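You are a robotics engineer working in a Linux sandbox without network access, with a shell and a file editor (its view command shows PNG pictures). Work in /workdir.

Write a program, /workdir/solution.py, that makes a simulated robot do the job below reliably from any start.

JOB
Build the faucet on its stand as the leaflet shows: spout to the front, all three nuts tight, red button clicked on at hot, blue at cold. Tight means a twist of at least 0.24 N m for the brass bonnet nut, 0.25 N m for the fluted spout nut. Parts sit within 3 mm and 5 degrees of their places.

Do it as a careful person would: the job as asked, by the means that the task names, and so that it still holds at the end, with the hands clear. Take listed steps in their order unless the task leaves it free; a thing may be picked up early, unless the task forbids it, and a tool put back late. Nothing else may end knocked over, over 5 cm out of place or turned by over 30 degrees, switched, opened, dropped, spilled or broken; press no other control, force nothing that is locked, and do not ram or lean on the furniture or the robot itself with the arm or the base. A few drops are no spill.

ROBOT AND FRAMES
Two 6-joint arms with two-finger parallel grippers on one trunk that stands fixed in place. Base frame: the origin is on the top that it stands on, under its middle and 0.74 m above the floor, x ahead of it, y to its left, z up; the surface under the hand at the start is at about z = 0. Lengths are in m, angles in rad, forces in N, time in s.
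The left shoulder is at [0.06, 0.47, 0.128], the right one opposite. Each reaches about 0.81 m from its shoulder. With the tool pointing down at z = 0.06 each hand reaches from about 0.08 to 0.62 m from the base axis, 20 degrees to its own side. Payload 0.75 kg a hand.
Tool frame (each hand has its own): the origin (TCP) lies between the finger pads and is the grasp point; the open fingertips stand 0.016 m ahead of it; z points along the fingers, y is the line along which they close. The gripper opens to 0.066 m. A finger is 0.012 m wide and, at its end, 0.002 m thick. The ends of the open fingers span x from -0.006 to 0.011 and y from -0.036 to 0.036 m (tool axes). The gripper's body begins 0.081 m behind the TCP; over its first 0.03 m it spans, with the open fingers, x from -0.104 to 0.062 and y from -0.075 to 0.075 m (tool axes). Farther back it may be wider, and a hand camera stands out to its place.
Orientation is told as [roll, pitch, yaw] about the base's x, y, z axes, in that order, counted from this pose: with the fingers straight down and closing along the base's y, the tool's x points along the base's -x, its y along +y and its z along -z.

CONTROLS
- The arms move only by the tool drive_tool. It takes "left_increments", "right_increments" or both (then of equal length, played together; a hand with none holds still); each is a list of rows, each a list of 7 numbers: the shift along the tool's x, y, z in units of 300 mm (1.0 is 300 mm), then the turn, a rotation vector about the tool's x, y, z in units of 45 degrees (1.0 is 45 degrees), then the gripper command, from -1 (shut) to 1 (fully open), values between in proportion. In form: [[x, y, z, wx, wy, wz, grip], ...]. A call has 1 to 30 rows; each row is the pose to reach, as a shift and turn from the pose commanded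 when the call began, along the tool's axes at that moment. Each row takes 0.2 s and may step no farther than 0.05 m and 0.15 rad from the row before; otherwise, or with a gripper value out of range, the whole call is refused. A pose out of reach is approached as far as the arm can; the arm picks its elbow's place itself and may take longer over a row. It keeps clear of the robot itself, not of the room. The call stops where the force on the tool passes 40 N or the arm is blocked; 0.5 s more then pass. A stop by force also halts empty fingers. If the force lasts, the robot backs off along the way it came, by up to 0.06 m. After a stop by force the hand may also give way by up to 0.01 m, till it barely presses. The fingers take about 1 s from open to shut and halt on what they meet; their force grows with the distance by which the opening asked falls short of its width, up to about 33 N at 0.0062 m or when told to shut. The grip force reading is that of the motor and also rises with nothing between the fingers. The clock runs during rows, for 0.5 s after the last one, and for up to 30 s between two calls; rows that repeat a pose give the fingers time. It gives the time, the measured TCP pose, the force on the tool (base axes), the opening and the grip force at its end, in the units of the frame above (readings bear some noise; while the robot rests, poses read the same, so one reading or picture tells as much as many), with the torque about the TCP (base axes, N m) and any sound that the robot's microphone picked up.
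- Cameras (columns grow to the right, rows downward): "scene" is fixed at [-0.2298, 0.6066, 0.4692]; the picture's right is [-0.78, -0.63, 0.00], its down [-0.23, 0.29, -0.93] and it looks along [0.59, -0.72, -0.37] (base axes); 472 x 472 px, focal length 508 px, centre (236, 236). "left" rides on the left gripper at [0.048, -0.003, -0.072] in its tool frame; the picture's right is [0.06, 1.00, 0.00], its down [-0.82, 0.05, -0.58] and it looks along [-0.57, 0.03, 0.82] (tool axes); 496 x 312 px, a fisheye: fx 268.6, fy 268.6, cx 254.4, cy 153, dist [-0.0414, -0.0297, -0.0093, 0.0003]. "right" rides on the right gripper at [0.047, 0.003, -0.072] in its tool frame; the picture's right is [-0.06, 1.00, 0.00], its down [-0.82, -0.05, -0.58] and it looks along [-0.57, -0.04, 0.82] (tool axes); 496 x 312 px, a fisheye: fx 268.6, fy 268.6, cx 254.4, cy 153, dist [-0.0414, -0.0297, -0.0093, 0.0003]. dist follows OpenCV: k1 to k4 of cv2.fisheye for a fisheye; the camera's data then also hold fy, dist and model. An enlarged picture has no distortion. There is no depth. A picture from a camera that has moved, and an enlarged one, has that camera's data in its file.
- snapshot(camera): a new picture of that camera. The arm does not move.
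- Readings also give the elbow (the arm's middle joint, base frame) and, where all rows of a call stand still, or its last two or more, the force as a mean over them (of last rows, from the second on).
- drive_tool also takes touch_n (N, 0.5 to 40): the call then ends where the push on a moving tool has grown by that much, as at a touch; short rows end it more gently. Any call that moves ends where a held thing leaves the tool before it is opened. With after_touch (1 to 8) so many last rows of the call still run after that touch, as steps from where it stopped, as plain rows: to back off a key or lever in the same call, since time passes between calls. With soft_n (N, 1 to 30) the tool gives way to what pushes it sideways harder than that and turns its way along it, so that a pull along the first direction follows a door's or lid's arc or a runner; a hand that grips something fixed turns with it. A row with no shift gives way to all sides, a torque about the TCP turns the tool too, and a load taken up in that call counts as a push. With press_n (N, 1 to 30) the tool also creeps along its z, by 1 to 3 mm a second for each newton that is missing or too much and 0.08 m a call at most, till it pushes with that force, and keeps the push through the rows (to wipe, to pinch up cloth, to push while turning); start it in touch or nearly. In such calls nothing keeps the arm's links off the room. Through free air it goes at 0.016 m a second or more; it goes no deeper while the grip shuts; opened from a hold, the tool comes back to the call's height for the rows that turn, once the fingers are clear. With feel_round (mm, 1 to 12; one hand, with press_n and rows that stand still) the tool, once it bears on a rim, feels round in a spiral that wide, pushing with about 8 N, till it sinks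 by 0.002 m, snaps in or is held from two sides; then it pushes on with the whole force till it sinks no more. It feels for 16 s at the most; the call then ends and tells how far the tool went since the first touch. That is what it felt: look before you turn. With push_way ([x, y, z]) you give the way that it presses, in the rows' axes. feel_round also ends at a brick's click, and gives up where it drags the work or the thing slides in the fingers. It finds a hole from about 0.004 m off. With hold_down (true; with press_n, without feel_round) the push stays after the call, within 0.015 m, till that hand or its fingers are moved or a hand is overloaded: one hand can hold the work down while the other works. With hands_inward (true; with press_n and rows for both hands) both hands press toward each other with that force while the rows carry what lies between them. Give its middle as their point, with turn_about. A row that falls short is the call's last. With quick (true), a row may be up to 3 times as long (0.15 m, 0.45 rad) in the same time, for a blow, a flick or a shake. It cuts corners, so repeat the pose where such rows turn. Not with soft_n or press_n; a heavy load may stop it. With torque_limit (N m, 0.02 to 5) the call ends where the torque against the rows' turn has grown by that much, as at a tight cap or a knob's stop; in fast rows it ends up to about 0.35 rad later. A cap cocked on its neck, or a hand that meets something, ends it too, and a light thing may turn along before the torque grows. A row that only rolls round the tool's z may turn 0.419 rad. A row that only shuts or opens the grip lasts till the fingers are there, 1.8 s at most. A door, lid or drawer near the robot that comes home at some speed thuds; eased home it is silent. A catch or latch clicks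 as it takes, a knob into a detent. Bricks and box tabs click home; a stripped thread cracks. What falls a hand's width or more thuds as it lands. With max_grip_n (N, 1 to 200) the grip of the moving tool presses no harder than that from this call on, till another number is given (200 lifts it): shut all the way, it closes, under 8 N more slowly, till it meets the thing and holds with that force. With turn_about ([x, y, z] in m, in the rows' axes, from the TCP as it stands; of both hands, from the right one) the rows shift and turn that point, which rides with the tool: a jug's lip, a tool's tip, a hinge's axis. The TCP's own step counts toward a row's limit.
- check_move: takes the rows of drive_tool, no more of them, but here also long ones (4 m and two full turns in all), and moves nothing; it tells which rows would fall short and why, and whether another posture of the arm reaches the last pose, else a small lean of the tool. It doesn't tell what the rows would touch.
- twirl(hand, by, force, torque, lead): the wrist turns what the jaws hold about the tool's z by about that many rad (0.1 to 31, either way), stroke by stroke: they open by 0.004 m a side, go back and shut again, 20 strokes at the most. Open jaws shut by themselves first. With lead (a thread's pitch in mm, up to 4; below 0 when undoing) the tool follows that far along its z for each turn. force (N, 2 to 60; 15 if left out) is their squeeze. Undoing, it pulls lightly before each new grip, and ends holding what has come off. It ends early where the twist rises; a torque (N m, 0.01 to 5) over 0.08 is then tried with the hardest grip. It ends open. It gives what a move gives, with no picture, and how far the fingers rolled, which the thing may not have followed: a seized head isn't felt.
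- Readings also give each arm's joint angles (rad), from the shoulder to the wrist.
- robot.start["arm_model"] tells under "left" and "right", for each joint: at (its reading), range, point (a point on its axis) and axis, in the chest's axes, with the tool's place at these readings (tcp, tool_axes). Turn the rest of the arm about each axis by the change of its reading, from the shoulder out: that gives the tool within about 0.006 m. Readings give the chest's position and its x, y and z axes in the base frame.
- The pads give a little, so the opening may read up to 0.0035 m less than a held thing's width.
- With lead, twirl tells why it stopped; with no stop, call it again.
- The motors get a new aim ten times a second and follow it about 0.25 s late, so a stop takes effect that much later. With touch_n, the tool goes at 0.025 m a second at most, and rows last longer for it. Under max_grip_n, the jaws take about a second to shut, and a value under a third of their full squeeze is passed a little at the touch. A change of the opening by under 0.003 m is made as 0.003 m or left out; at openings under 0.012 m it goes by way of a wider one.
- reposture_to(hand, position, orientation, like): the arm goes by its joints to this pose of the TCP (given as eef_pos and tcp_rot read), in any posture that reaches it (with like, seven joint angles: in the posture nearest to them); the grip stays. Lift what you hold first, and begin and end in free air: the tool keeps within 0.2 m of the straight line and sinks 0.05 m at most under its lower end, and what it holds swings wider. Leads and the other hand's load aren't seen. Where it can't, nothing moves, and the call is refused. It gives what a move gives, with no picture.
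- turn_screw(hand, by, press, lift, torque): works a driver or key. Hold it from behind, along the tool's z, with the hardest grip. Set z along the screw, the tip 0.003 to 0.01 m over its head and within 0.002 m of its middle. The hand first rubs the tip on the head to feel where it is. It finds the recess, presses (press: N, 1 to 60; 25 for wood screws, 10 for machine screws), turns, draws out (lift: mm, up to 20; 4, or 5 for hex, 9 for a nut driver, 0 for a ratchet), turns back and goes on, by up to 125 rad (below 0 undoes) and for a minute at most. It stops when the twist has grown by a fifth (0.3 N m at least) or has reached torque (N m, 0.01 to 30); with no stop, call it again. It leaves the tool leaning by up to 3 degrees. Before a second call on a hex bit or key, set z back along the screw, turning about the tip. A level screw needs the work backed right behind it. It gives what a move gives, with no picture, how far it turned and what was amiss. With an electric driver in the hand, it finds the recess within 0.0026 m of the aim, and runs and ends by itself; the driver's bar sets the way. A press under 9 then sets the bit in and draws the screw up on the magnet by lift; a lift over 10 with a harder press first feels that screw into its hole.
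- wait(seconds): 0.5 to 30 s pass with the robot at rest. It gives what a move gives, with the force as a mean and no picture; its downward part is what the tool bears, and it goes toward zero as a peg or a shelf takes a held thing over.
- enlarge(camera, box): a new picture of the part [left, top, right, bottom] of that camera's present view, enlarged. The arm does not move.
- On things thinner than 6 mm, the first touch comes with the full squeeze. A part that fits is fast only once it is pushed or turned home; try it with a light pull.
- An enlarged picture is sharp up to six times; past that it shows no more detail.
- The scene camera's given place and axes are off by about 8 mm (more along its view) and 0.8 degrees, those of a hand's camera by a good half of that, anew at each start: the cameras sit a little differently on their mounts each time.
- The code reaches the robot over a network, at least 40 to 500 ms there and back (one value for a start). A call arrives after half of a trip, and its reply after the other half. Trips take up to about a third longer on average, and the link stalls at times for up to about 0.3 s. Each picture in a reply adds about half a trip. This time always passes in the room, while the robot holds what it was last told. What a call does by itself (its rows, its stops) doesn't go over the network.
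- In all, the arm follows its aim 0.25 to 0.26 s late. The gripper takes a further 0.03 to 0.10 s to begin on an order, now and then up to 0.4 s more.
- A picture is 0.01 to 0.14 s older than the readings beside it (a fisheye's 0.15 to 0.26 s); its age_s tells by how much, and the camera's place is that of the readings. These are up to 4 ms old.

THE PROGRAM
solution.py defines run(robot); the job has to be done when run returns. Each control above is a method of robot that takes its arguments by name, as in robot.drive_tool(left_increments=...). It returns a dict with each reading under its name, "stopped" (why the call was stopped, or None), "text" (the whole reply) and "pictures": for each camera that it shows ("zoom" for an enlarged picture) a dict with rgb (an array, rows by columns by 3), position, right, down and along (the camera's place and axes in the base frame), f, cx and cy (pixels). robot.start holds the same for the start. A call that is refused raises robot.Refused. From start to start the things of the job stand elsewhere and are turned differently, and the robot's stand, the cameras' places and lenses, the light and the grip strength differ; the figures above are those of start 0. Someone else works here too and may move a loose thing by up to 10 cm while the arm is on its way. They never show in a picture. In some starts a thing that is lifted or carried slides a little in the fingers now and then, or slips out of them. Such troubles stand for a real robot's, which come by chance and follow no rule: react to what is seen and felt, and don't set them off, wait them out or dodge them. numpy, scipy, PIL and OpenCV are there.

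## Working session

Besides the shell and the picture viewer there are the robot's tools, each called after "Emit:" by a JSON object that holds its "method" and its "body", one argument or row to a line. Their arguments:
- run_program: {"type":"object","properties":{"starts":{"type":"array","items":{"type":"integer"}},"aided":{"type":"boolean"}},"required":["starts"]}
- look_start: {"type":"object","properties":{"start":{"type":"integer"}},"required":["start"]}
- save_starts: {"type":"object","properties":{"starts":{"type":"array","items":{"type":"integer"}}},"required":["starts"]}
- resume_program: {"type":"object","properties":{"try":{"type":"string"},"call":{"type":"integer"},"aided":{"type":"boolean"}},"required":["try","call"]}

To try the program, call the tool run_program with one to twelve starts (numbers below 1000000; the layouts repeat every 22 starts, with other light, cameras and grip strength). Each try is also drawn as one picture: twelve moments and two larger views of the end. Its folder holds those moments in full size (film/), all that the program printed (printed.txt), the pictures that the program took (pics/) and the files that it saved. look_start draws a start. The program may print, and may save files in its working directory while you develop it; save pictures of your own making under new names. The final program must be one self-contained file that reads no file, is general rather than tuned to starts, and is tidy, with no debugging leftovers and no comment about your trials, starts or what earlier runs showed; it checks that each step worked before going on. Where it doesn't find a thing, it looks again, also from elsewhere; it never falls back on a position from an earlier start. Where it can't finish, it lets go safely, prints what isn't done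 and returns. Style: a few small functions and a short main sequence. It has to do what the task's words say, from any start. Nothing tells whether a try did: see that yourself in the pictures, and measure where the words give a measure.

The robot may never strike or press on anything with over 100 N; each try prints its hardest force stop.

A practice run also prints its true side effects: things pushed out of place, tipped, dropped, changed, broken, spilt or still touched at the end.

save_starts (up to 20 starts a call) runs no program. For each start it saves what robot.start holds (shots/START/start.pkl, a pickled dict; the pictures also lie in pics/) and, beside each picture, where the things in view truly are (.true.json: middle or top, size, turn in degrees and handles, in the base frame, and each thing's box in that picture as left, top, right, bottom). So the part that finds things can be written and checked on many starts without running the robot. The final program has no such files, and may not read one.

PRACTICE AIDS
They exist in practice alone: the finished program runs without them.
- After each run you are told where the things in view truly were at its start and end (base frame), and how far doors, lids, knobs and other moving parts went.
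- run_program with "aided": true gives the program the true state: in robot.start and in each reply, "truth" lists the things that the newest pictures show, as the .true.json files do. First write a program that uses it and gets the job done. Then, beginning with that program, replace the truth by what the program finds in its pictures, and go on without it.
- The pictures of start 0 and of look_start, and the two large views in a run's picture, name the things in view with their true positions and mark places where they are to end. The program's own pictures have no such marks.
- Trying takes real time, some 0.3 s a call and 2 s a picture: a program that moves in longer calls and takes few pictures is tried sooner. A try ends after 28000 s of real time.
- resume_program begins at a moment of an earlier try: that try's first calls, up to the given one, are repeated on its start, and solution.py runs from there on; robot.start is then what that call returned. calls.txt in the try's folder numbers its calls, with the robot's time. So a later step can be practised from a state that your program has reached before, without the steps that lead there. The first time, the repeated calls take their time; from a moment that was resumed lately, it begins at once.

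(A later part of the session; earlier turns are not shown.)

Emit:
{"method": "run_program", "body": {
  "starts": [82,83,84,85,86,87,88,89,90,91,92,93],
  "aided": true
}}

```text
start 82: the program ran to its end; ended at 2313 s after 1316 calls; force stops 1, the hardest at 40 N; side effects: none; picture: runs/064_start82/film.png
truly, at the start (base frame, m): chrome deck plate middle [0.509, -0.08, 0.019], turned -90.0 degrees; valve cartridge middle [0.346, 0.115, 0.047], turned -90.0 degrees; fiber gasket middle [0.346, 0.172, 0.022], turned -90.0 degrees; chrome dome middle [0.416, 0.128, 0.031], turned -90.0 degrees; cross handle middle [0.429, 0.218, 0.022], turned -90.0 degrees; spout seal ring middle [0.54, -0.325, 0.022], turned -90.0 degrees; valve cartridge middle [0.346, -0.275, 0.047], turned -90.0 degrees; fiber gasket middle [0.346, -0.332, 0.022], turned -90.0 degrees; chrome dome middle [0.416, -0.288, 0.031], turned -90.0 degrees; cross handle middle [0.46, -0.399, 0.022], turned 74.0 degrees; spout seal ring middle [0.54, -0.395, 0.022], turned -90.0 degrees; swing spout middle [0.539, 0.169, 0.045], turned -180.0 degrees; spray diverter middle [0.484, -0.33, 0.03], turned -90.0 degrees; brass bonnet nut middle [0.352, 0.235, 0.023], turned -90.0 degrees; red index button middle [0.482, 0.185, 0.019], turned -90.0 degrees; brass bonnet nut middle [0.352, -0.395, 0.023], turned -90.0 degrees
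truly, at the end (base frame, m): chrome deck plate middle [0.388, -0.081, 0.049], turned -90.0 degrees; valve cartridge middle [0.388, 0.021, 0.087], turned -105.0 degrees; fiber gasket middle [0.388, 0.021, 0.079], turned -106.0 degrees; chrome dome middle [0.389, 0.02, 0.075], turned -119.0 degrees; cross handle middle [0.389, 0.021, 0.104], turned 180.0 degrees; spout seal ring middle [0.388, -0.08, 0.058], turned -29.0 degrees; valve cartridge middle [0.388, -0.181, 0.087], turned -76.0 degrees; fiber gasket middle [0.389, -0.182, 0.079], turned -46.0 degrees; chrome dome middle [0.389, -0.181, 0.075], turned 15.0 degrees; cross handle middle [0.388, -0.181, 0.104], turned 179.0 degrees; spout seal ring middle [0.389, -0.081, 0.104], turned -56.0 degrees; swing spout middle [0.312, -0.079, 0.096], turned -92.0 degrees; spray diverter middle [0.389, -0.08, 0.11], turned -59.0 degrees; brass bonnet nut middle [0.388, 0.021, 0.074], turned -152.0 degrees; red index button middle [0.388, 0.021, 0.121], turned -120.0 degrees; brass bonnet nut middle [0.388, -0.182, 0.074], turned -62.0 degrees
the deck plate is not where it was; trying again
the seal ring is not in the fingers; trying again
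The faucet is built.

start 83: the program ran to its end; ended at 2180 s after 1249 calls; force stops 0; side effects: none; picture: runs/064_start83/film.png
truly, at the start (base frame, m): chrome deck plate middle [0.409, -0.08, 0.019], turned -90.0 degrees; valve cartridge middle [0.246, 0.115, 0.047], turned -90.0 degrees; fiber gasket middle [0.246, 0.172, 0.022], turned -90.0 degrees; chrome dome middle [0.316, 0.128, 0.031], turned -90.0 degrees; cross handle middle [0.171, 0.206, 0.01], turned -68.0 degrees; spout seal ring middle [0.44, -0.325, 0.022], turned -90.0 degrees; valve cartridge middle [0.246, -0.275, 0.047], turned -90.0 degrees; fiber gasket middle [0.246, -0.332, 0.022], turned -90.0 degrees; chrome dome middle [0.316, -0.288, 0.031], turned -90.0 degrees; cross handle middle [0.329, -0.378, 0.022], turned -90.0 degrees; spout seal ring middle [0.44, -0.395, 0.022], turned -90.0 degrees; swing spout middle [0.439, 0.169, 0.045], turned -180.0 degrees; spray diverter middle [0.384, -0.33, 0.03], turned -90.0 degrees; brass bonnet nut middle [0.252, 0.235, 0.023], turned -90.0 degrees; red index button middle [0.382, 0.185, 0.019], turned -90.0 degrees; brass bonnet nut middle [0.252, -0.395, 0.023], turned -90.0 degrees
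truly, at the end (base frame, m): chrome deck plate middle [0.289, -0.078, 0.049], turned -90.0 degrees; valve cartridge middle [0.289, 0.022, 0.087], turned -91.0 degrees; fiber gasket middle [0.289, 0.023, 0.079], turned -85.0 degrees; chrome dome middle [0.288, 0.022, 0.075], turned -165.0 degrees; cross handle middle [0.288, 0.022, 0.104], turned -90.0 degrees; spout seal ring middle [0.289, -0.08, 0.058], turned -35.0 degrees; valve cartridge middle [0.288, -0.18, 0.087], turned -91.0 degrees; fiber gasket middle [0.289, -0.18, 0.079], turned -47.0 degrees; chrome dome middle [0.289, -0.18, 0.075], turned 0.0 degrees; cross handle middle [0.288, -0.18, 0.104], turned 0.0 degrees; spout seal ring middle [0.289, -0.08, 0.104], turned -43.0 degrees; swing spout middle [0.212, -0.08, 0.096], turned -90.0 degrees; spray diverter middle [0.288, -0.079, 0.11], turned -60.0 degrees; brass bonnet nut middle [0.288, 0.022, 0.074], turned -171.0 degrees; red index button middle [0.288, 0.022, 0.121], turned -121.0 degrees; brass bonnet nut middle [0.288, -0.181, 0.074], turned -48.0 degrees
The faucet is built.

start 84: the program ran to its end; ended at 1929 s after 1256 calls; force stops 0; side effects: none; picture: runs/064_start84/film.png
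truly, at the start (base frame, m): chrome deck plate middle [0.409, -0.08, 0.019], turned -90.0 degrees; valve cartridge middle [0.246, 0.115, 0.047], turned -90.0 degrees; fiber gasket middle [0.246, 0.172, 0.022], turned -90.0 degrees; chrome dome middle [0.316, 0.128, 0.031], turned -90.0 degrees; cross handle middle [0.15, 0.133, 0.01], turned 147.0 degrees; spout seal ring middle [0.44, -0.325, 0.022], turned -90.0 degrees; valve cartridge middle [0.246, -0.275, 0.047], turned -90.0 degrees; fiber gasket middle [0.246, -0.332, 0.022], turned -90.0 degrees; chrome dome middle [0.316, -0.288, 0.031], turned -90.0 degrees; cross handle middle [0.329, -0.395, 0.022], turned -130.0 degrees; spout seal ring middle [0.44, -0.395, 0.022], turned -90.0 degrees; swing spout middle [0.439, 0.169, 0.045], turned -180.0 degrees; spray diverter middle [0.416, -0.442, 0.018], turned 42.0 degrees; brass bonnet nut middle [0.244, 0.239, 0.023], turned -39.0 degrees; red index button middle [0.382, 0.185, 0.019], turned -90.0 degrees; brass bonnet nut middle [0.252, -0.395, 0.023], turned -90.0 degrees
truly, at the end (base frame, m): chrome deck plate middle [0.29, -0.079, 0.049], turned -90.0 degrees; valve cartridge middle [0.288, 0.023, 0.087], turned -91.0 degrees; fiber gasket middle [0.289, 0.022, 0.079], turned -89.0 degrees; chrome dome middle [0.289, 0.022, 0.075], turned -150.0 degrees; cross handle middle [0.288, 0.022, 0.104], turned -180.0 degrees; spout seal ring middle [0.288, -0.08, 0.058], turned -35.0 degrees; chrome dome middle [0.288, -0.18, 0.075], turned 15.0 degrees; cross handle middle [0.288, -0.18, 0.104], turned 179.0 degrees; swing spout middle [0.212, -0.08, 0.096], turned -90.0 degrees; brass bonnet nut middle [0.289, 0.022, 0.074], turned -50.0 degrees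; red index button middle [0.289, 0.022, 0.121], turned -121.0 degrees; blue index button middle [0.288, -0.181, 0.121], turned 164.0 degrees; fluted spout nut middle [0.288, -0.079, 0.12], turned -68.0 degrees; orange crew t-shirt middle [0.391, -0.562, 0.046], its own corners (two of the hem, then the upper outer ends) [[0.434, -0.463, 0.002], [0.415, -0.495, 0.002], [0.351, -0.465, 0.031], [0.365, -0.466, 0.004]], the middle of its top edge [0.37, -0.62, 0.079], 12% lying open
The faucet is built.

start 85: the program ran to its end; ended at 2138 s after 1308 calls; force stops 0; side effects: none; picture: runs/064_start85/film.png
truly, at the start (base frame, m): chrome deck plate middle [0.409, -0.08, 0.019], turned -90.0 degrees; valve cartridge middle [0.246, 0.115, 0.047], turned -90.0 degrees; fiber gasket middle [0.246, 0.172, 0.022], turned -90.0 degrees; chrome dome middle [0.301, 0.144, 0.031], turned -14.0 degrees; cross handle middle [0.329, 0.218, 0.022], turned -90.0 degrees; spout seal ring middle [0.44, -0.325, 0.022], turned -90.0 degrees; valve cartridge middle [0.246, -0.275, 0.047], turned -90.0 degrees; fiber gasket middle [0.246, -0.332, 0.022], turned -90.0 degrees; chrome dome middle [0.316, -0.288, 0.031], turned -90.0 degrees; cross handle middle [0.308, -0.406, 0.022], turned 97.0 degrees; spout seal ring middle [0.44, -0.395, 0.022], turned -90.0 degrees; swing spout middle [0.439, 0.169, 0.045], turned -180.0 degrees; spray diverter middle [0.384, -0.33, 0.03], turned -90.0 degrees; brass bonnet nut middle [0.252, 0.235, 0.023], turned -90.0 degrees; red index button middle [0.382, 0.185, 0.019], turned -90.0 degrees; brass bonnet nut middle [0.236, -0.379, 0.023], turned 15.0 degrees
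truly, at the end (base frame, m): chrome deck plate middle [0.288, -0.08, 0.049], turned -90.0 degrees; valve cartridge middle [0.289, 0.022, 0.087], turned -90.0 degrees; fiber gasket middle [0.289, 0.022, 0.079], turned -90.0 degrees; chrome dome middle [0.289, 0.022, 0.075], turned -59.0 degrees; cross handle middle [0.289, 0.022, 0.104], turned -89.0 degrees; spout seal ring middle [0.289, -0.08, 0.058], turned -64.0 degrees; valve cartridge middle [0.287, -0.181, 0.087], turned -91.0 degrees; fiber gasket middle [0.288, -0.181, 0.079], turned -91.0 degrees; chrome dome middle [0.288, -0.181, 0.075], turned 15.0 degrees; cross handle middle [0.287, -0.181, 0.104], turned 88.0 degrees; spout seal ring middle [0.289, -0.08, 0.104], turned -43.0 degrees; swing spout middle [0.212, -0.08, 0.096], turned -90.0 degrees; spray diverter middle [0.289, -0.08, 0.11], turned -60.0 degrees; brass bonnet nut middle [0.289, 0.022, 0.074], turned -33.0 degrees; red index button middle [0.289, 0.022, 0.121], turned -120.0 degrees; brass bonnet nut middle [0.288, -0.181, 0.074], turned -66.0 degrees
the bonnet nut is not where it was; trying again
the seal ring is not in the fingers; trying again
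The faucet is built.

start 86: the program ran to its end; ended at 2087 s after 1216 calls; force stops 0; side effects: none; picture: runs/064_start86/film.png
truly, at the start (base frame, m): chrome deck plate middle [0.509, -0.08, 0.019], turned -90.0 degrees; valve cartridge middle [0.346, 0.115, 0.047], turned -90.0 degrees; fiber gasket middle [0.346, 0.172, 0.022], turned -90.0 degrees; chrome dome middle [0.416, 0.128, 0.031], turned -90.0 degrees; cross handle middle [0.429, 0.218, 0.022], turned -90.0 degrees; spout seal ring middle [0.54, -0.325, 0.022], turned -90.0 degrees; valve cartridge middle [0.346, -0.275, 0.047], turned -90.0 degrees; fiber gasket middle [0.346, -0.332, 0.022], turned -90.0 degrees; chrome dome middle [0.416, -0.288, 0.031], turned -90.0 degrees; cross handle middle [0.429, -0.378, 0.022], turned -90.0 degrees; spout seal ring middle [0.54, -0.395, 0.022], turned -90.0 degrees; swing spout middle [0.539, 0.169, 0.045], turned -180.0 degrees; spray diverter middle [0.499, -0.352, 0.03], turned -34.0 degrees; brass bonnet nut middle [0.352, 0.235, 0.023], turned -90.0 degrees; red index button middle [0.482, 0.185, 0.019], turned -90.0 degrees; brass bonnet nut middle [0.353, -0.378, 0.023], turned -13.0 degrees
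truly, at the end (base frame, m): chrome deck plate middle [0.389, -0.08, 0.049], turned -90.0 degrees; valve cartridge middle [0.389, 0.021, 0.087], turned -106.0 degrees; fiber gasket middle [0.389, 0.022, 0.079], turned -106.0 degrees; chrome dome middle [0.39, 0.02, 0.075], turned -150.0 degrees; cross handle middle [0.389, 0.021, 0.104], turned -89.0 degrees; spout seal ring middle [0.388, -0.08, 0.058], turned -49.0 degrees; valve cartridge middle [0.389, -0.181, 0.087], turned -75.0 degrees; fiber gasket middle [0.389, -0.181, 0.079], turned -120.0 degrees; chrome dome middle [0.389, -0.181, 0.075], turned 14.0 degrees; cross handle middle [0.389, -0.181, 0.104], turned 0.0 degrees; spout seal ring middle [0.389, -0.081, 0.104], turned -59.0 degrees; swing spout middle [0.313, -0.082, 0.096], turned -89.0 degrees; brass bonnet nut middle [0.389, 0.021, 0.074], turned -168.0 degrees; red index button middle [0.389, 0.021, 0.121], turned -105.0 degrees; brass bonnet nut middle [0.389, -0.182, 0.074], turned 13.0 degrees; blue index button middle [0.389, -0.182, 0.121], turned -90.0 degrees
The faucet is built.

start 87: the program ran to its end; ended at 2689 s after 1524 calls; force stops 1, the hardest at 41 N; side effects: none; picture: runs/064_start87/film.png
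truly, at the start (base frame, m): chrome deck plate middle [0.509, -0.08, 0.019], turned -90.0 degrees; valve cartridge middle [0.346, 0.115, 0.047], turned -90.0 degrees; fiber gasket middle [0.346, 0.172, 0.022], turned -90.0 degrees; chrome dome middle [0.416, 0.128, 0.031], turned -90.0 degrees; cross handle middle [0.428, 0.257, 0.022], turned 53.0 degrees; spout seal ring middle [0.54, -0.325, 0.022], turned -90.0 degrees; valve cartridge middle [0.346, -0.275, 0.047], turned -90.0 degrees; fiber gasket middle [0.346, -0.332, 0.022], turned -90.0 degrees; chrome dome middle [0.428, -0.297, 0.031], turned -125.0 degrees; cross handle middle [0.435, -0.417, 0.022], turned 93.0 degrees; spout seal ring middle [0.54, -0.395, 0.022], turned -90.0 degrees; swing spout middle [0.539, 0.169, 0.045], turned -180.0 degrees; spray diverter middle [0.494, -0.381, 0.03], turned -161.0 degrees; brass bonnet nut middle [0.352, 0.235, 0.023], turned -90.0 degrees; red index button middle [0.482, 0.185, 0.019], turned -90.0 degrees; brass bonnet nut middle [0.341, -0.402, 0.023], turned -24.0 degrees
truly, at the end (base frame, m): chrome deck plate middle [0.388, -0.08, 0.049], turned -90.0 degrees; valve cartridge middle [0.388, 0.021, 0.087], turned -105.0 degrees; fiber gasket middle [0.388, 0.022, 0.079], turned -106.0 degrees; chrome dome middle [0.389, 0.021, 0.075], turned -150.0 degrees; cross handle middle [0.388, 0.021, 0.104], turned 0.0 degrees; valve cartridge middle [0.388, -0.182, 0.087], turned -74.0 degrees; fiber gasket middle [0.387, -0.183, 0.079], turned -46.0 degrees; chrome dome middle [0.389, -0.183, 0.075], turned -81.0 degrees; cross handle middle [0.387, -0.182, 0.104], turned 180.0 degrees; swing spout middle [0.312, -0.081, 0.096], turned -90.0 degrees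; spray diverter middle [0.388, -0.08, 0.11], turned -122.0 degrees; brass bonnet nut middle [0.388, 0.021, 0.074], turned -153.0 degrees; red index button middle [0.388, 0.021, 0.121], turned -119.0 degrees; brass bonnet nut middle [0.388, -0.182, 0.074], turned -65.0 degrees; blue index button middle [0.388, -0.182, 0.121], turned -66.0 degrees; fluted spout nut middle [0.388, -0.08, 0.12], turned -121.0 degrees
the seal ring is not in the fingers; trying again
the seal ring is not in the fingers; trying again
the blue button is not where it was; trying again
The faucet is built.

start 88: the program ran to its end; ended at 2584 s after 1384 calls; force stops 1, the hardest at 44 N; side effects: none; picture: runs/064_start88/film.png
truly, at the start (base frame, m): chrome deck plate middle [0.409, -0.08, 0.019], turned -90.0 degrees; valve cartridge middle [0.246, 0.115, 0.047], turned -90.0 degrees; fiber gasket middle [0.246, 0.172, 0.022], turned -90.0 degrees; chrome dome middle [0.316, 0.128, 0.031], turned -90.0 degrees; cross handle middle [0.329, 0.218, 0.022], turned -90.0 degrees; spout seal ring middle [0.44, -0.325, 0.022], turned -90.0 degrees; valve cartridge middle [0.246, -0.275, 0.047], turned -90.0 degrees; fiber gasket middle [0.246, -0.332, 0.022], turned -90.0 degrees; chrome dome middle [0.316, -0.288, 0.031], turned -90.0 degrees; cross handle middle [0.329, -0.378, 0.022], turned -90.0 degrees; spout seal ring middle [0.44, -0.395, 0.022], turned -90.0 degrees; swing spout middle [0.439, 0.169, 0.045], turned -180.0 degrees; spray diverter middle [0.384, -0.33, 0.03], turned -90.0 degrees; brass bonnet nut middle [0.252, 0.246, 0.023], turned -22.0 degrees; red index button middle [0.382, 0.185, 0.019], turned -90.0 degrees; brass bonnet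 nut middle [0.252, -0.395, 0.023], turned -90.0 degrees
truly, at the end (base frame, m): chrome deck plate middle [0.289, -0.079, 0.049], turned -90.0 degrees; valve cartridge middle [0.288, 0.022, 0.087], turned -91.0 degrees; fiber gasket middle [0.288, 0.021, 0.079], turned -90.0 degrees; chrome dome middle [0.289, 0.021, 0.075], turned -105.0 degrees; cross handle middle [0.288, 0.022, 0.104], turned -180.0 degrees; spout seal ring middle [0.288, -0.08, 0.058], turned -35.0 degrees; valve cartridge middle [0.288, -0.181, 0.087], turned -77.0 degrees; fiber gasket middle [0.289, -0.181, 0.079], turned -35.0 degrees; chrome dome middle [0.287, -0.18, 0.075], turned -120.0 degrees; cross handle middle [0.288, -0.181, 0.104], turned -89.0 degrees; spout seal ring middle [0.289, -0.08, 0.104], turned -83.0 degrees; swing spout middle [0.212, -0.08, 0.096], turned -91.0 degrees; spray diverter middle [0.288, -0.08, 0.11], turned -62.0 degrees; brass bonnet nut middle [0.289, 0.022, 0.074], turned -112.0 degrees; red index button middle [0.289, 0.022, 0.121], turned -105.0 degrees; blue index button middle [0.288, -0.181, 0.121], turned -176.0 degrees
the seal ring is not in the fingers; trying again
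The faucet is built.

start 89: the program ran to its end; ended at 2986 s after 1580 calls; force stops 2, the hardest at 41 N; side effects: none; picture: runs/064_start89/film.png
truly, at the start (base frame, m): chrome deck plate middle [0.409, -0.08, 0.019], turned -90.0 degrees; valve cartridge middle [0.246, 0.115, 0.047], turned -90.0 degrees; fiber gasket middle [0.246, 0.172, 0.022], turned -90.0 degrees; chrome dome middle [0.316, 0.128, 0.031], turned -90.0 degrees; cross handle middle [0.185, 0.241, 0.012], turned 115.0 degrees; spout seal ring middle [0.44, -0.325, 0.022], turned -90.0 degrees; valve cartridge middle [0.246, -0.275, 0.047], turned -90.0 degrees; fiber gasket middle [0.246, -0.332, 0.022], turned -90.0 degrees; chrome dome middle [0.316, -0.288, 0.031], turned -90.0 degrees; cross handle middle [0.329, -0.378, 0.022], turned -90.0 degrees; spout seal ring middle [0.44, -0.395, 0.022], turned -90.0 degrees; swing spout middle [0.439, 0.169, 0.045], turned -180.0 degrees; spray diverter middle [0.382, -0.391, 0.03], turned 60.0 degrees; brass bonnet nut middle [0.252, 0.235, 0.023], turned -90.0 degrees; red index button middle [0.389, 0.179, 0.019], turned 138.0 degrees; brass bonnet nut middle [0.252, -0.395, 0.023], turned -90.0 degrees
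truly, at the end (base frame, m): chrome deck plate middle [0.288, -0.08, 0.049], turned -90.0 degrees; valve cartridge middle [0.289, 0.021, 0.087], turned -91.0 degrees; fiber gasket middle [0.29, 0.02, 0.079], turned -92.0 degrees; chrome dome middle [0.289, 0.02, 0.075], turned -150.0 degrees; cross handle middle [0.34, 0.084, 0.033], turned -45.0 degrees; spout seal ring middle [0.289, -0.081, 0.058], turned -35.0 degrees; valve cartridge middle [0.289, -0.181, 0.087], turned -91.0 degrees; fiber gasket middle [0.289, -0.181, 0.079], turned -48.0 degrees; chrome dome middle [0.288, -0.181, 0.075], turned 15.0 degrees; cross handle middle [0.328, -0.378, 0.022], turned -90.0 degrees; spout seal ring middle [0.289, -0.081, 0.104], turned -75.0 degrees; swing spout middle [0.212, -0.082, 0.096], turned -90.0 degrees; spray diverter middle [0.289, -0.08, 0.11], turned 105.0 degrees; brass bonnet nut middle [0.289, 0.021, 0.074], turned -156.0 degrees; red index button middle [0.389, 0.179, 0.019], turned 138.0 degrees; brass bonnet nut middle [0.288, -0.182, 0.074], turned -48.0 degrees
the left hand was stopped: stopped in row 8 (left hand): the held thing left the tool; the commanded pose is now the measured one; trying again
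the right hand was stopped: stopped in row 10 (right hand): the held thing left the tool; the commanded pose is now the measured one; trying again
the handle is not where it was; trying again
the handle does not go on; trying again
the handle does not go on; trying again
the handle is not where it was; trying again
the handle does not go on; trying again
the handle does not show on its post; trying again
the handle does not show on its post; trying again
CRASH SystemError('too many calls')

start 90: the program ran to its end; ended at 1908 s after 1227 calls; force stops 0; side effects: none; picture: runs/064_start90/film.png
truly, at the start (base frame, m): chrome deck plate middle [0.509, -0.08, 0.019], turned -90.0 degrees; valve cartridge middle [0.346, 0.115, 0.047], turned -90.0 degrees; fiber gasket middle [0.346, 0.172, 0.022], turned -90.0 degrees; chrome dome middle [0.416, 0.128, 0.031], turned -90.0 degrees; cross handle middle [0.277, 0.137, 0.01], turned 45.0 degrees; spout seal ring middle [0.54, -0.325, 0.022], turned -90.0 degrees; valve cartridge middle [0.346, -0.275, 0.047], turned -90.0 degrees; fiber gasket middle [0.346, -0.332, 0.022], turned -90.0 degrees; chrome dome middle [0.416, -0.288, 0.031], turned -90.0 degrees; cross handle middle [0.435, -0.404, 0.022], turned 153.0 degrees; spout seal ring middle [0.54, -0.395, 0.022], turned -90.0 degrees; swing spout middle [0.539, 0.169, 0.045], turned -180.0 degrees; spray diverter middle [0.581, -0.4, 0.018], turned 70.0 degrees; brass bonnet nut middle [0.348, 0.242, 0.023], turned 44.0 degrees; red index button middle [0.482, 0.185, 0.019], turned -90.0 degrees; brass bonnet nut middle [0.352, -0.395, 0.023], turned -90.0 degrees
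truly, at the end (base frame, m): chrome deck plate middle [0.389, -0.078, 0.049], turned -90.0 degrees; valve cartridge middle [0.389, 0.022, 0.087], turned -106.0 degrees; fiber gasket middle [0.389, 0.023, 0.079], turned -107.0 degrees; chrome dome middle [0.416, 0.128, 0.031], turned -90.0 degrees; cross handle middle [0.277, 0.137, 0.01], turned 45.0 degrees; spout seal ring middle [0.389, -0.079, 0.058], turned -46.0 degrees; valve cartridge middle [0.388, -0.181, 0.087], turned -76.0 degrees; fiber gasket middle [0.388, -0.18, 0.079], turned -46.0 degrees; chrome dome middle [0.417, -0.339, 0.031], turned -89.0 degrees; cross handle middle [0.434, -0.404, 0.022], turned 153.0 degrees; spout seal ring middle [0.508, -0.169, 0.014], turned -1.0 degrees; swing spout middle [0.312, -0.088, 0.093], turned -84.0 degrees; spray diverter middle [0.388, -0.079, 0.11], turned 96.0 degrees; brass bonnet nut middle [0.388, 0.022, 0.074], turned -39.0 degrees; red index button middle [0.482, 0.185, 0.019], turned -90.0 degrees; brass bonnet nut middle [0.388, -0.181, 0.074], turned -51.0 degrees
the seal ring is not in the fingers; trying again
the seal ring does not come along; trying again
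the seal ring is not in the fingers; trying again
CRASH SystemError('too many calls')

start 91: the program ran to its end; ended at 2826 s after 1465 calls; force stops 0; side effects: none; picture: runs/064_start91/film.png
truly, at the start (base frame, m): chrome deck plate middle [0.409, -0.08, 0.019], turned -90.0 degrees; valve cartridge middle [0.246, 0.115, 0.047], turned -90.0 degrees; fiber gasket middle [0.246, 0.172, 0.022], turned -90.0 degrees; chrome dome middle [0.316, 0.128, 0.031], turned -90.0 degrees; cross handle middle [0.174, 0.233, 0.011], turned -105.0 degrees; spout seal ring middle [0.44, -0.325, 0.022], turned -90.0 degrees; valve cartridge middle [0.246, -0.275, 0.047], turned -90.0 degrees; fiber gasket middle [0.246, -0.332, 0.022], turned -90.0 degrees; chrome dome middle [0.316, -0.288, 0.031], turned -90.0 degrees; cross handle middle [0.329, -0.378, 0.022], turned -90.0 degrees; spout seal ring middle [0.44, -0.395, 0.022], turned -90.0 degrees; swing spout middle [0.439, 0.169, 0.045], turned -180.0 degrees; spray diverter middle [0.386, -0.437, 0.018], turned -50.0 degrees; brass bonnet nut middle [0.252, 0.235, 0.023], turned -90.0 degrees; red index button middle [0.382, 0.185, 0.019], turned -90.0 degrees; brass bonnet nut middle [0.252, -0.395, 0.023], turned -90.0 degrees
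truly, at the end (base frame, m): chrome deck plate middle [0.288, -0.081, 0.049], turned -90.0 degrees; valve cartridge middle [0.289, 0.02, 0.087], turned -90.0 degrees; fiber gasket middle [0.289, 0.02, 0.079], turned -85.0 degrees; chrome dome middle [0.29, 0.02, 0.075], turned -105.0 degrees; cross handle middle [0.289, 0.02, 0.104], turned 0.0 degrees; spout seal ring middle [0.289, -0.081, 0.058], turned -34.0 degrees; valve cartridge middle [0.288, -0.182, 0.087], turned -91.0 degrees; fiber gasket middle [0.289, -0.181, 0.079], turned -45.0 degrees; chrome dome middle [0.288, -0.181, 0.075], turned -15.0 degrees; cross handle middle [0.288, -0.182, 0.104], turned -1.0 degrees; spout seal ring middle [0.289, -0.081, 0.104], turned -81.0 degrees; swing spout middle [0.213, -0.081, 0.096], turned -91.0 degrees; spray diverter middle [0.288, -0.08, 0.11], turned 84.0 degrees; brass bonnet nut middle [0.289, 0.021, 0.074], turned -170.0 degrees; red index button middle [0.289, 0.021, 0.121], turned -120.0 degrees; brass bonnet nut middle [0.288, -0.182, 0.074], turned -65.0 degrees
the seal ring does not come along; trying again
The faucet is built.

start 92: the program ran to its end; ended at 1936 s after 1254 calls; force stops 0; side effects: none; picture: runs/064_start92/film.png
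truly, at the start (base frame, m): chrome deck plate middle [0.509, -0.08, 0.019], turned -90.0 degrees; valve cartridge middle [0.346, 0.115, 0.047], turned -90.0 degrees; fiber gasket middle [0.346, 0.172, 0.022], turned -90.0 degrees; chrome dome middle [0.416, 0.128, 0.031], turned -90.0 degrees; cross handle middle [0.419, 0.291, 0.012], turned -7.0 degrees; spout seal ring middle [0.54, -0.325, 0.022], turned -90.0 degrees; valve cartridge middle [0.346, -0.275, 0.047], turned -90.0 degrees; fiber gasket middle [0.346, -0.332, 0.022], turned -90.0 degrees; chrome dome middle [0.416, -0.288, 0.031], turned -90.0 degrees; cross handle middle [0.429, -0.378, 0.022], turned -90.0 degrees; spout seal ring middle [0.54, -0.395, 0.022], turned -90.0 degrees; swing spout middle [0.539, 0.169, 0.045], turned -180.0 degrees; spray diverter middle [0.463, -0.319, 0.03], turned -89.0 degrees; brass bonnet nut middle [0.352, 0.235, 0.023], turned -90.0 degrees; red index button middle [0.482, 0.185, 0.019], turned -90.0 degrees; brass bonnet nut middle [0.352, -0.395, 0.023], turned -90.0 degrees
truly, at the end (base frame, m): chrome deck plate middle [0.387, -0.08, 0.049], turned -90.0 degrees; valve cartridge middle [0.388, 0.021, 0.087], turned -106.0 degrees; fiber gasket middle [0.388, 0.021, 0.079], turned -106.0 degrees; chrome dome middle [0.389, 0.021, 0.075], turned -150.0 degrees; cross handle middle [0.388, 0.021, 0.104], turned 0.0 degrees; spout seal ring middle [0.388, -0.081, 0.058], turned -49.0 degrees; valve cartridge middle [0.387, -0.182, 0.087], turned -75.0 degrees; fiber gasket middle [0.388, -0.182, 0.079], turned -46.0 degrees; chrome dome middle [0.388, -0.182, 0.075], turned 15.0 degrees; cross handle middle [0.387, -0.182, 0.104], turned -1.0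 degrees; spout seal ring middle [0.388, -0.081, 0.104], turned -57.0 degrees; swing spout middle [0.311, -0.08, 0.096], turned -91.0 degrees; spray diverter middle [0.388, -0.08, 0.11], turned -63.0 degrees; brass bonnet nut middle [0.387, 0.021, 0.074], turned -168.0 degrees; red index button middle [0.387, 0.021, 0.121], turned -120.0 degrees; brass bonnet nut middle [0.387, -0.182, 0.074], turned -50.0 degrees
The faucet is built.

start 93: the program ran to its end; ended at 2378 s after 1252 calls; force stops 1, the hardest at 41 N; side effects: none; picture: runs/064_start93/film.png
truly, at the start (base frame, m): chrome deck plate middle [0.509, -0.08, 0.019], turned -90.0 degrees; valve cartridge middle [0.346, 0.115, 0.047], turned -90.0 degrees; fiber gasket middle [0.346, 0.172, 0.022], turned -90.0 degrees; chrome dome middle [0.406, 0.139, 0.031], turned 38.0 degrees; cross handle middle [0.429, 0.218, 0.022], turned -90.0 degrees; spout seal ring middle [0.54, -0.325, 0.022], turned -90.0 degrees; valve cartridge middle [0.346, -0.275, 0.047], turned -90.0 degrees; fiber gasket middle [0.346, -0.332, 0.022], turned -90.0 degrees; chrome dome middle [0.411, -0.298, 0.031], turned 34.0 degrees; cross handle middle [0.429, -0.378, 0.022], turned -90.0 degrees; spout seal ring middle [0.54, -0.395, 0.022], turned -90.0 degrees; swing spout middle [0.539, 0.169, 0.045], turned -180.0 degrees; spray diverter middle [0.577, -0.443, 0.018], turned 10.0 degrees; brass bonnet nut middle [0.352, 0.235, 0.023], turned -90.0 degrees; red index button middle [0.482, 0.185, 0.019], turned -90.0 degrees; brass bonnet nut middle [0.347, -0.411, 0.023], turned 60.0 degrees
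truly, at the end (base frame, m): chrome deck plate middle [0.389, -0.081, 0.049], turned -90.0 degrees; valve cartridge middle [0.388, 0.021, 0.087], turned -105.0 degrees; fiber gasket middle [0.388, 0.022, 0.079], turned -106.0 degrees; chrome dome middle [0.389, 0.021, 0.075], turned -8.0 degrees; cross handle middle [0.389, 0.021, 0.104], turned 179.0 degrees; spout seal ring middle [0.388, -0.08, 0.058], turned -48.0 degrees; valve cartridge middle [0.387, -0.181, 0.087], turned -76.0 degrees; fiber gasket middle [0.388, -0.181, 0.079], turned -46.0 degrees; chrome dome middle [0.388, -0.182, 0.075], turned 140.0 degrees; cross handle middle [0.387, -0.182, 0.104], turned -89.0 degrees; spout seal ring middle [0.389, -0.081, 0.104], turned -60.0 degrees; swing spout middle [0.312, -0.079, 0.096], turned -92.0 degrees; brass bonnet nut middle [0.388, 0.022, 0.074], turned -170.0 degrees; red index button middle [0.388, 0.021, 0.123], turned -75.0 degrees; brass bonnet nut middle [0.388, -0.181, 0.074], turned 134.0 degrees; blue index button middle [0.478, 0.142, 0.019], turned -28.0 degrees
a place is out of reach; trying again
a place is out of reach; trying again
a place is out of reach; trying again
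a place is out of reach; trying again
a place is out of reach; trying again
a place is out of reach; trying again
a place is out of reach; trying again
a place is out of reach; trying again
a place is out of reach; trying again
Stopped: the red button could not be fitted. Not fitted: red button, blue button
```

```bash
cd /workdir && for s in 82 83 84 85 86 87 88 89 90 91 92 93; do echo "--- $s"; awk '/^== STEP/{s=$3} /TROUBLE|CRASH|force on the tool|LOCATE|LEVELLING/{print s,substr($0,1,150)}' runs/064_start$s/dev.log; done; cat st lg tr mo
```

```text
--- 82
0   TROUBLE the deck plate is not where it was
2    #268 drive_tool: stopped in row 2 (left hand): the force on the tool passed its limit at 40 N (the readings are from after the stop); the commanded
10   TROUBLE the seal ring is not in the fingers
--- 83
--- 84
--- 85
6   TROUBLE the bonnet nut is not where it was
8   TROUBLE the seal ring is not in the fingers
--- 86
--- 87
3    #328 drive_tool: stopped in row 2 (left hand): the force on the tool passed its limit at 41 N (the readings are from after the stop); the commanded
8   TROUBLE the seal ring is not in the fingers
8   TROUBLE the seal ring is not in the fingers
17   TROUBLE the blue button is not where it was
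--- 88
10   TROUBLE the seal ring is not in the fingers
10    #787 drive_tool: stopped in row 2 (right hand): the force on the tool passed its limit at 44 N (the readings are from after the stop); the commande
--- 89
2    #260 drive_tool: stopped in row 2 (left hand): the force on the tool passed its limit at 41 N (the readings are from after the stop); the commanded
4    #395 drive_tool: stopped in row 2 (right hand): the force on the tool passed its limit at 40 N (the readings are from after the stop); the commande
9   TROUBLE the left hand was stopped: stopped in row 8 (left hand): the held thing left the tool; the commanded pose is now the measured one
11   TROUBLE the right hand was stopped: stopped in row 10 (right hand): the held thing left the tool; the commanded pose is now the measured one
14   TROUBLE the handle is not where it was
14   TROUBLE the handle does not go on
14   TROUBLE the handle does not go on
14   TROUBLE the handle is not where it was
14   TROUBLE the handle does not go on
14   TROUBLE the handle does not show on its post
14   TROUBLE the handle does not show on its post
14   CRASH Traceback (most recent call last):
--- 90
10   TROUBLE the seal ring is not in the fingers
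10   TROUBLE the seal ring does not come along
10   TROUBLE the seal ring is not in the fingers
10   CRASH ^^^
--- 91
10   TROUBLE the seal ring does not come along
--- 92
--- 93
2    #226 drive_tool: stopped in row 2 (left hand): the force on the tool passed its limit at 41 N (the readings are from after the stop); the commanded
16   TROUBLE a place is out of reach
16   TROUBLE a place is out of reach
16   TROUBLE a place is out of reach
16   TROUBLE a place is out of reach
16   TROUBLE a place is out of reach
16   TROUBLE a place is out of reach
16   TROUBLE a place is out of reach
16   TROUBLE a place is out of reach
16   TROUBLE a place is out of reach
#!/bin/bash
# st RUN STEP [lines] [width]: the log of one step
d=$(ls -d /workdir/runs/${1}* | tail -1)
awk -v s="$2" '/^== STEP/{on=($3==s)} /^== END/{on=0} on' $d/dev.log | sed 's/  */ /g; s/\[ /[/g; s/ (the readings are from after the stop)//; s/; the commanded pose is now the measured one//' | grep -vE '^ (found|tips|locate)' | head -${3:-40} | cut -c1-${4:-200}
#!/bin/bash
d=$(ls -d /workdir/runs/${1:-*}* | tail -1); echo $d; sed 's/  */ /g; s/\[ /[/g' $d/dev.log | cut -c1-${2:-220}
#!/bin/bash
# tr RUN from to
d=$(ls -d /workdir/runs/$1* | tail -1); awk -v a=$2 -v b=$3 '{n=substr($1,2)+0; if(n>=a&&n<=b)print}' $d/trace.log | sed 's/\. / /g; s/\.\]/]/g; s/  */ /g; s/\[ /[/g'
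#!/usr/bin/env python3
# mo cols size  RUNPREFIX:kNNN ...  -> v/a.png (raw picture beside overlay when suffix +)
import sys,glob,os
from PIL import Image, ImageDraw
cols,size=int(sys.argv[1]),int(sys.argv[2]); ims=[]
for a in sys.argv[3:]:
    r,k=a.split(':'); d=sorted(glob.glob('/workdir/runs/'+r+'*'))[-1]
    for kk in k.split(','):
        f=glob.glob(d+'/k'+kk.rstrip('+r')+'_*.png')[0]; o=d+'/o'+os.path.basename(f)[1:-4]+'.jpg'
        l=[Image.open(f).rotate(180)] if kk[-1] in '+r' or not os.path.exists(o) else []
        if os.path.exists(o) and kk[-1]!='r': l.append(Image.open(o))
        for m in l:
            s=size/max(m.size); m=m.convert('RGB').resize((int(m.width*s),int(m.height*s)),Image.LANCZOS); ImageDraw.Draw(m).text((3,3),r[-2:]+' '+os.path.basename(f)[:-4],fill=(255,255,0)); ims.append(m)
w=max(m.width for m in ims); h=max(m.height for m in ims); cols=min(cols,len(ims))
W=Image.new('RGB',(w*cols,h*((len(ims)+cols-1)//cols)))
for i,m in enumerate(ims): W.paste(m,(w*(i%cols),h*(i//cols)))
W.save('/workdir/v/a.png')
```

```bash
cd /workdir && ./st 064_start93 16 30 220; echo; ./st 064_start90 10 110 190
```

```text
== STEP 16 red button y=102 call 1136 t=2164 22:26:02 cpu 64 rss 417
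 plan red button left 3.9 (92.1 265.8 31.9 h-75 l8) -> (0.1 101.4 135.2 h-60 l8)
 pre red button k060 (92.7 265.0 12.0 y-0 t0.0) moved [0.7 -1. 0. -0. ] c 0.31 TRUE d[-0.7 0. 0.1] z12 y0 t0 slide [0.2 -0.2]
 settle 1.1/-0.1
 settle 1.1/-0.4
 reach [0.8 0.8 -0.4 0. -0.3 0.3] [2.9 -2.1 5.4]
 shut [0.6 0.7 -0.9] w 19.6 f 25.7
 held red button k061 (0.1 102.7 132.4 y15 t0.1) moved [0. 0.1 -0. 0. ] c 0.23 TRUE d[-1.1 0.3 -0.3] z132 y15 t0 slide [0.2 -0. ]
 settle 0.9/-1.1 1.0/0.6 0.7/-1.2 0.6/-1.0 0.3/-0.3
 sink 4 7.3/4~0.1 3.2/5~0.9 0.9/5~0.4 -0.4/-7~0.2 -2.8/6~0.1 [-0. 0.1]
 sink 4 0.8/2 0.5/6 0.3/9 [0.5 -0.2]
 settle 1.4/-3.6 0.8/4.0 0.4/-2.3
 TROUBLE a place is out of reach
 settle 0.6/-2.0
 TROUBLE a place is out of reach
 settle 0.5/1.4 1.5/-1.5 0.8/6.4 0.5/1.7 1.7/-2.5 0.4/-5.2
 TROUBLE a place is out of reach
 settle 0.9/0.3 0.6/-2.7
 TROUBLE a place is out of reach
 settle 0.9/-0.2 0.4/-1.6
 TROUBLE a place is out of reach
 settle 0.9/-4.4 0.7/-2.0
 TROUBLE a place is out of reach
 settle 1.1/-0.9 0.4/0.2
 TROUBLE a place is out of reach
 settle 0.3/-0.9
 TROUBLE a place is out of reach
 settle 0.8/-0.5
 TROUBLE a place is out of reach

== STEP 10 seal ring y=0 call 806 t=1267 21:55:03 cpu 46 rss 422
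 plan seal ring right 6.7 (152.2 -316.0 33.9 h-0 l8) -> (0.1 0.1 131.4 h45 l8)
 pre seal ring k040 (151.7 -315.4 21.0 y-0 t0.5) moved [-0.3 0.6 1. 0. ] c 0.32 TRUE d[-1.7 0.4 -1. ] z20 y0 t0 slide [0.4 -0.5]
 settle 0.9/1.5 0.4/-0.0
 settle 0.6/1.3 0.2/0.1
 reach [0.2 -0.1 0.1 -0.1 0. 0.4] [-0.2 0.3 3.7]
 shut [-0.7 -0.1 -0.4] w 39.1 f 0.1
 up 24 -2.7/-1~0.3 3.3/-5~2.5 [2.4 0.7]
 held seal ring k041 (153.8 -314.8 23.5 y0 t1.5) moved [-0.3 -0.2 -4.8 0. ] c 0.35 TRUE d[-1.9 0.8 -3.5] z20 y1 t0 slide [0.4 -0.5]
 plan seal ring right 5.3 (152.0 -315.3 34.9 h10 l7) -> (0.1 0.1 131.4 h45 l8)
 pre seal ring k042 (153.3 -315.0 21.2 y10 t1.2) moved [1.6 0.4 0.2 0. ] c 0.32 TRUE d[-1.4 1. -1.2] z20 y1 t0 slide [0.4 -0.5]
 settle 0.6/-0.1
 settle 0.7/-0.1 1.5/-0.3 1.1/-0.1 0.8/0.1 0.7/0.9 0.5/0.9 0.4/0.7
 reach [0.4 -0.1 0.7 -0. -0. -0. ] [4.8 2. 1.3]
 shut [0.3 0.3 0.4] w 39.1 f 0.0
 up 24 -1.9/-7~0.5 -1.5/-7~0.0 5.1/-7~2.1 [2. 0.5]
 held seal ring k043 (153.2 -314.8 21.6 y10 t1.7) moved [-2.3 -0.6 -8.7 0. ] c 0.32 TRUE d[-1.2 0.8 -1.6] z20 y1 t0 slide [0.4 -0.5]
 plan seal ring right 5.7 (153.8 -314.9 35.1 h20 l7) -> (0.1 0.1 131.4 h45 l8)
 pre seal ring k044 (153.5 -315.0 21.1 y20 t1.4) moved [0.2 0. -0.1 0. ] c 0.33 TRUE d[-1.5 0.9 -1.1] z20 y1 t0 slide [0.4 -0.5]
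 settle 0.6/0.1
 settle 1.2/0.6 0.5/-0.6
 reach [0.4 -0.3 -0.6 0.1 -0.3 -0.1] [-3.2 -0.6 2.8]
 shut [0.6 -0.2 -0.7] w 39.1 f 0.0
 up 24 -2.5/-7~1.3 -0.5/-7~0.3 0.6/-7~0.4 7.6/-7~2.5 [2.4 0.6]
 held seal ring k045 (153.9 -315.2 21.5 y20 t0.8) moved [-2.3 -0.6 -11.2 0. ] c 0.33 TRUE d[-1.9 0.2 -1.5] z20 y0 t0 slide [0.4 -0.5]
 plan seal ring right 6.7 (153.2 -314.9 35.3 h0 l11) -> (-0.5 -0.5 131.7 h45 l12)
 pre seal ring k046 (153.4 -315.4 21.0 y30 t0.5) moved [-0.1 -0.4 -0.1 -0. ] c 0.34 TRUE d[-1.5 0.4 -1. ] z20 y0 t0 slide [0.4 -0.5]
 settle 0.7/-0.2
 settle 0.7/-0.6 0.6/0.6 0.6/0.4 0.3/0.3
 reach [-0.1 0.3 0.3 0.1 -0.2 -0. ] [-5.2 0.2 2.5]
 shut [0.3 0.1 -0. ] w 38.9 f 2.4
 up 24 -3.2/-7~1.3 0.9/-8~0.2 4.6/-9~0.4 [0.4 -0.2]
 held seal ring k047 (154.0 -315.6 28.2 y30 t10.3) moved [0.1 -0.1 -1.3 0. ] c 0.35 TRUE d[-1.6 0.5 -0.2] z23 y1 t13 slide [0.4 -0.5]
 plan seal ring right 5.3 (153.7 -315.4 34.9 h10 l8) -> (0.1 0.1 131.4 h45 l8)
 pre seal ring k048 (153.0 -315.4 21.1 y40 t0.8) moved [-0.5 0. 0.1 0. ] c 0.35 TRUE d[-1. 0.3 -1.1] z20 y1 t0 slide [0.4 -0.5]
 settle 1.0/-1.0
 settle 0.7/0.5 0.9/0.2 0.6/0.1 1.1/0.2 0.3/-0.5
 reach [-0.3 0.1 -0.5 0. -0.1 0.1] [8.5 2.1 0.9]
 shut [-0.6 -0.5 -0.7] w 38.9 f 0.2
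 up 24 -2.7/-6~1.0 3.8/-8~1.3 [1.2 0.4]
 held seal ring k049 (152.8 -315.7 21.3 y40 t0.8) moved [-1.7 -0.4 -7.7 -0. ] c 0.34 TRUE d[-0.8 0.7 -1.3] z20 y1 t0 slide [0.4 -0.5]
 plan seal ring right 5.7 (153.3 -315.2 35.0 h20 l7) -> (0.1 0.1 131.4 h45 l8)
 pre seal ring k050 (153.1 -315.8 21.1 y50 t0.9) moved [0.2 -0.4 -0. 0. ] c 0.33 TRUE d[-1.1 0.8 -1.1] z20 y1 t0 slide [0.4 -0.5]
 settle 0.9/-0.1
 settle 1.1/0.9 0.9/-1.3 2.1/0.9 0.6/-0.7 0.6/-0.6 0.4/-0.3
 reach [-0.2 -0.3 -0.3 0.1 0. 0.3] [-6.2 -0.6 -3.7]
 shut [0.2 -0.6 -0.1] w 38.9 f 0.1
 up 24 -2.8/-7~0.9 5.0/-8~2.1 [2.1 0.6]
 held seal ring k051 (153.5 -316.2 21.4 y50 t0.5) moved [-2. -0.5 -8.7 0. ] c 0.30 TRUE d[-1.6 0.2 -1.4] z20 y1 t0 slide [0.4 -0.5]
 plan seal ring right 7.7 (152.7 -315.7 35.3 h0 l11) -> (-0.5 -0.5 131.7 h45 l12)
 pre seal ring k052 (153.2 -316.5 21.3 y60 t0.8) moved [0.1 -0.7 0.2 -0. ] c 0.32 TRUE d[-1.3 0.5 -1.3] z20 y1 t0 slide [0.4 -0.5]
 settle 0.9/0.0
 settle 0.8/-0.4 0.1/-0.3
 reach [0. -0.1 -0.3 0.2 0.1 0.2] [7.4 1.5 -5.2]
 shut [0.2 0.2 0.2] w 39.1 f 1.0
 up 24 -2.2/-8~0.2 -1.3/-7~0.3 5.3/-8~1.7 [1.7 0.5]
 held seal ring k053 (153.7 -315.8 26.4 y60 t7.9) moved [-1.4 -0.1 -4.3 -0. ] c 0.39 TRUE d[-1.4 0.8 -1.3] z22 y3 t9 slide [0.4 -0.5]
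 plan seal ring right 5.3 (153.7 -316.5 35.2 h10 l7) -> (0.1 0.1 131.4 h45 l8)
 pre seal ring k054 (153.6 -315.4 21.3 y70 t0.7) moved [0.4 1.1 0. 0. ] c 0.34 TRUE d[-1.6 0.4 -1.3] z20 y7 t0 slide [0.4 -0.5]
 settle 1.1/0.7
 settle 0.4/-0.0
 reach [-0.3 -0.2 -0. 0.1 -0.1 -0.1] [2.6 0.4 5.2]
 shut [-1.2 0.1 -1.6] w 38.9 f 0.3
 up 24 -2.5/-6~0.2 3.0/-8~1.1 [1. 0.2]
 held seal ring k055 (153.8 -315.2 25.4 y70 t3.8) moved [-0.9 -0.3 -2.9 -0.3] c 0.30 TRUE d[-1.7 1.2 -1.4] z23 y7 t4 slide [0.4 -0.5]
 held seal ring k056 (151.3 -315.3 58.5 y70 t3.2) moved [0. 0. 0. 0.] c 0.16 TRUE d[-0.2 0.3 -38.5] z20 y6 t0 slide [0.4 -0.5]
 TROUBLE the seal ring is not in the fingers
 held seal ring k057 (151.3 -315.3 58.5 y70 t3.2) moved [0. 0. 0. -0.] c 0.15 TRUE d[-0.2 0.3 -38.5] z20 y6 t0 slide [0.4 -0.5]
 plan seal ring right 7.7 (152.9 -315.5 33.5 h30 l4) -> (0.7 0.7 131.0 h45 l4)
 pre seal ring k072 (152.2 -315.0 21.2 y-0 t0.8) moved [0.2 1. 1.2 -0. ] c 0.34 TRUE d[-1.3 0. -1.2] z20 y6 t0 slide [0.8 -0.1]
 settle 0.7/-1.2
 settle 0.3/0.9 1.4/-2.4 0.5/-0.7 0.6/0.6 0.6/0.4 0.1/-0.5
 reach [-0. 0.1 -0.5 -0.2 0. -0. ] [-13.9 -3.3 -0.5]
 shut [0.2 0.4 -0.5] w 39.1 f 0.1
 up 24 -2.8/-6~0.8 4.2/-8~1.1 [1.1 0.4]
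 held seal ring k073 (152.0 -315.0 21.5 y-0 t2.2) moved [-1.3 -0.7 -7.8 -0. ] c 0.24 TRUE d[-1.1 1. -1.5] z20 y6 t0 slide [0.8 -0.1]
 plan seal ring right 9.8 (152.5 -314.8 35.1 h40 l7) -> (0.1 0.1 131.4 h45 l8)
 pre seal ring k074 (152.3 -315.2 20.9 y10 t0.6) moved [0.1 -0.1 -0.3 0. ] c 0.34 TRUE d[-1.3 1.2 -0.9] z20 y6 t0 slide [0.8 -0.1]
 settle 1.5/-0.3 0.9/-2.1
 settle 0.4/1.4 0.1/0.4
 reach [-0.1 0.1 0.4 -0.2 0.1 0. ] [1.7 -1.1 4.5]
 shut [-0.8 0.3 -0.7] w 39.1 f 0.0
 up 24 -3.0/-7~0.3 4.0/-7~2.0 [1.9 0.8]
 held seal ring k075 (152.4 -314.9 21.4 y10 t0.6) moved [-1.4 -1.1 -7.5 -0. ] c 0.30 TRUE d[-2.4 0.9 -1.4] z20 y5 t0 slide [0.8 -0.1]
 plan seal ring right 9.9 (151.7 -315.0 35.1 h-10 l12) -> (-0.5 -0.5 131.7 h45 l12)
 pre seal ring k076 (152.0 -314.8 20.9 y20 t0.6) moved [-0.3 0.4 0. -0. ] c 0.32 TRUE d[-2. 0.8 -0.9] z20 y5 t0 slide [0.8 -0.1]
 settle 1.4/1.1 0.8/-1.1
 settle 0.2/1.2 0.4/-0.3
 reach [0.1 0.4 -0.3 0. -0.1 0.2] [3.2 0.6 5. ]
 shut [-1.1 0.1 -2.1] w 39.1 f 0.2
 up 24 -2.1/-7~1.0 -0.7/-7~0.7 6.7/-7~1.8 [1.7 0.6]
 held seal ring k077 (152.0 -314.6 21.3 y20 t0.5) moved [-1.8 -0.3 -10.4 0. ] c 0.31 TRUE d[-2. 0.6 -1.3] z20 y5 t0 slide [0.8 -0.1]
 plan seal ring right 7.0 (152.3 -314.7 34.8 h30 l8) -> (0.1 0.1 131.4 h45 l8)
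 pre seal ring k078 (152.2 -314.7 20.9 y30 t0.7) moved [0.2 0.1 0. 0. ] c 0.35 TRUE d[-2.2 0.7 -0.9] z20 y5 t0 slide [0.8 -0.1]
 settle 0.9/-1.1
 settle 0.7/-0.6 0.7/-0.9 0.2/-0.3
 reach [-0.2 -0.1 -0.3 0.2 0.1 0. ] [-6.4 0.3 -3.5]
 shut [0.3 -0.4 0.1] w 38.6 f 2.7
 up 24 -1.8/-8~0.1 -0.4/-8~0.2 7.2/-7~1.6 [1.6 0.4]
 held seal ring k079 (154.6 -314.4 27.2 y30 t1.6) moved [0.4 0.2 -4.8 0. ] c 0.36 TRUE d[-2.6 0.5 -7.2] z20 y6 t0 slide [0.8 -0.1]
 plan seal ring right 9.8 (152.5 -314.5 34.8 h40 l7) -> (0.1 0.1 131.4 h45 l8)
 pre seal ring k080 (153.7 -314.7 20.8 y40 t0.8) moved [1.5 0. -0.1 0. ] c 0.34 TRUE d[-1.7 0.6 -0.8] z20 y6 t0 slide [0.8 -0.1]
 settle 0.8/0.7
 settle 1.5/-0.2 0.5/-1.1
 reach [-0.5 0. -1.1 -0.1 0.1 0.1] [-14.6 -1.3 1. ]
 shut [0.2 -0.8 -0.8] w 39.1 f 0.0
 up 24 -2.3/-6~0.5 -0.9/-6~1.0 5.9/-6~1.8 [1.7 0.6]
 held seal ring k081 (153.5 -316.5 21.2 y40 t0.7) moved [-2.4 -1.9 -9.5 -0.1] c 0.28 TRUE d[-1.5 0.4 -1.2] z20 y1 t0 slide [0.8 -0.1]
 plan seal ring right 10.5 (152.1 -314.2 35.3 h-10 l17) -> (-1.2 -1.2 132.0 h45 l17)
 pre seal ring k082 (153.2 -316.3 21.3 y50 t0.9) moved [-0.5 -1.6 0.4 -0. ] c 0.31 TRUE d[-1.2 0.3 -1.3] z20 y1 t0 slide [0.8 -0.1]
```

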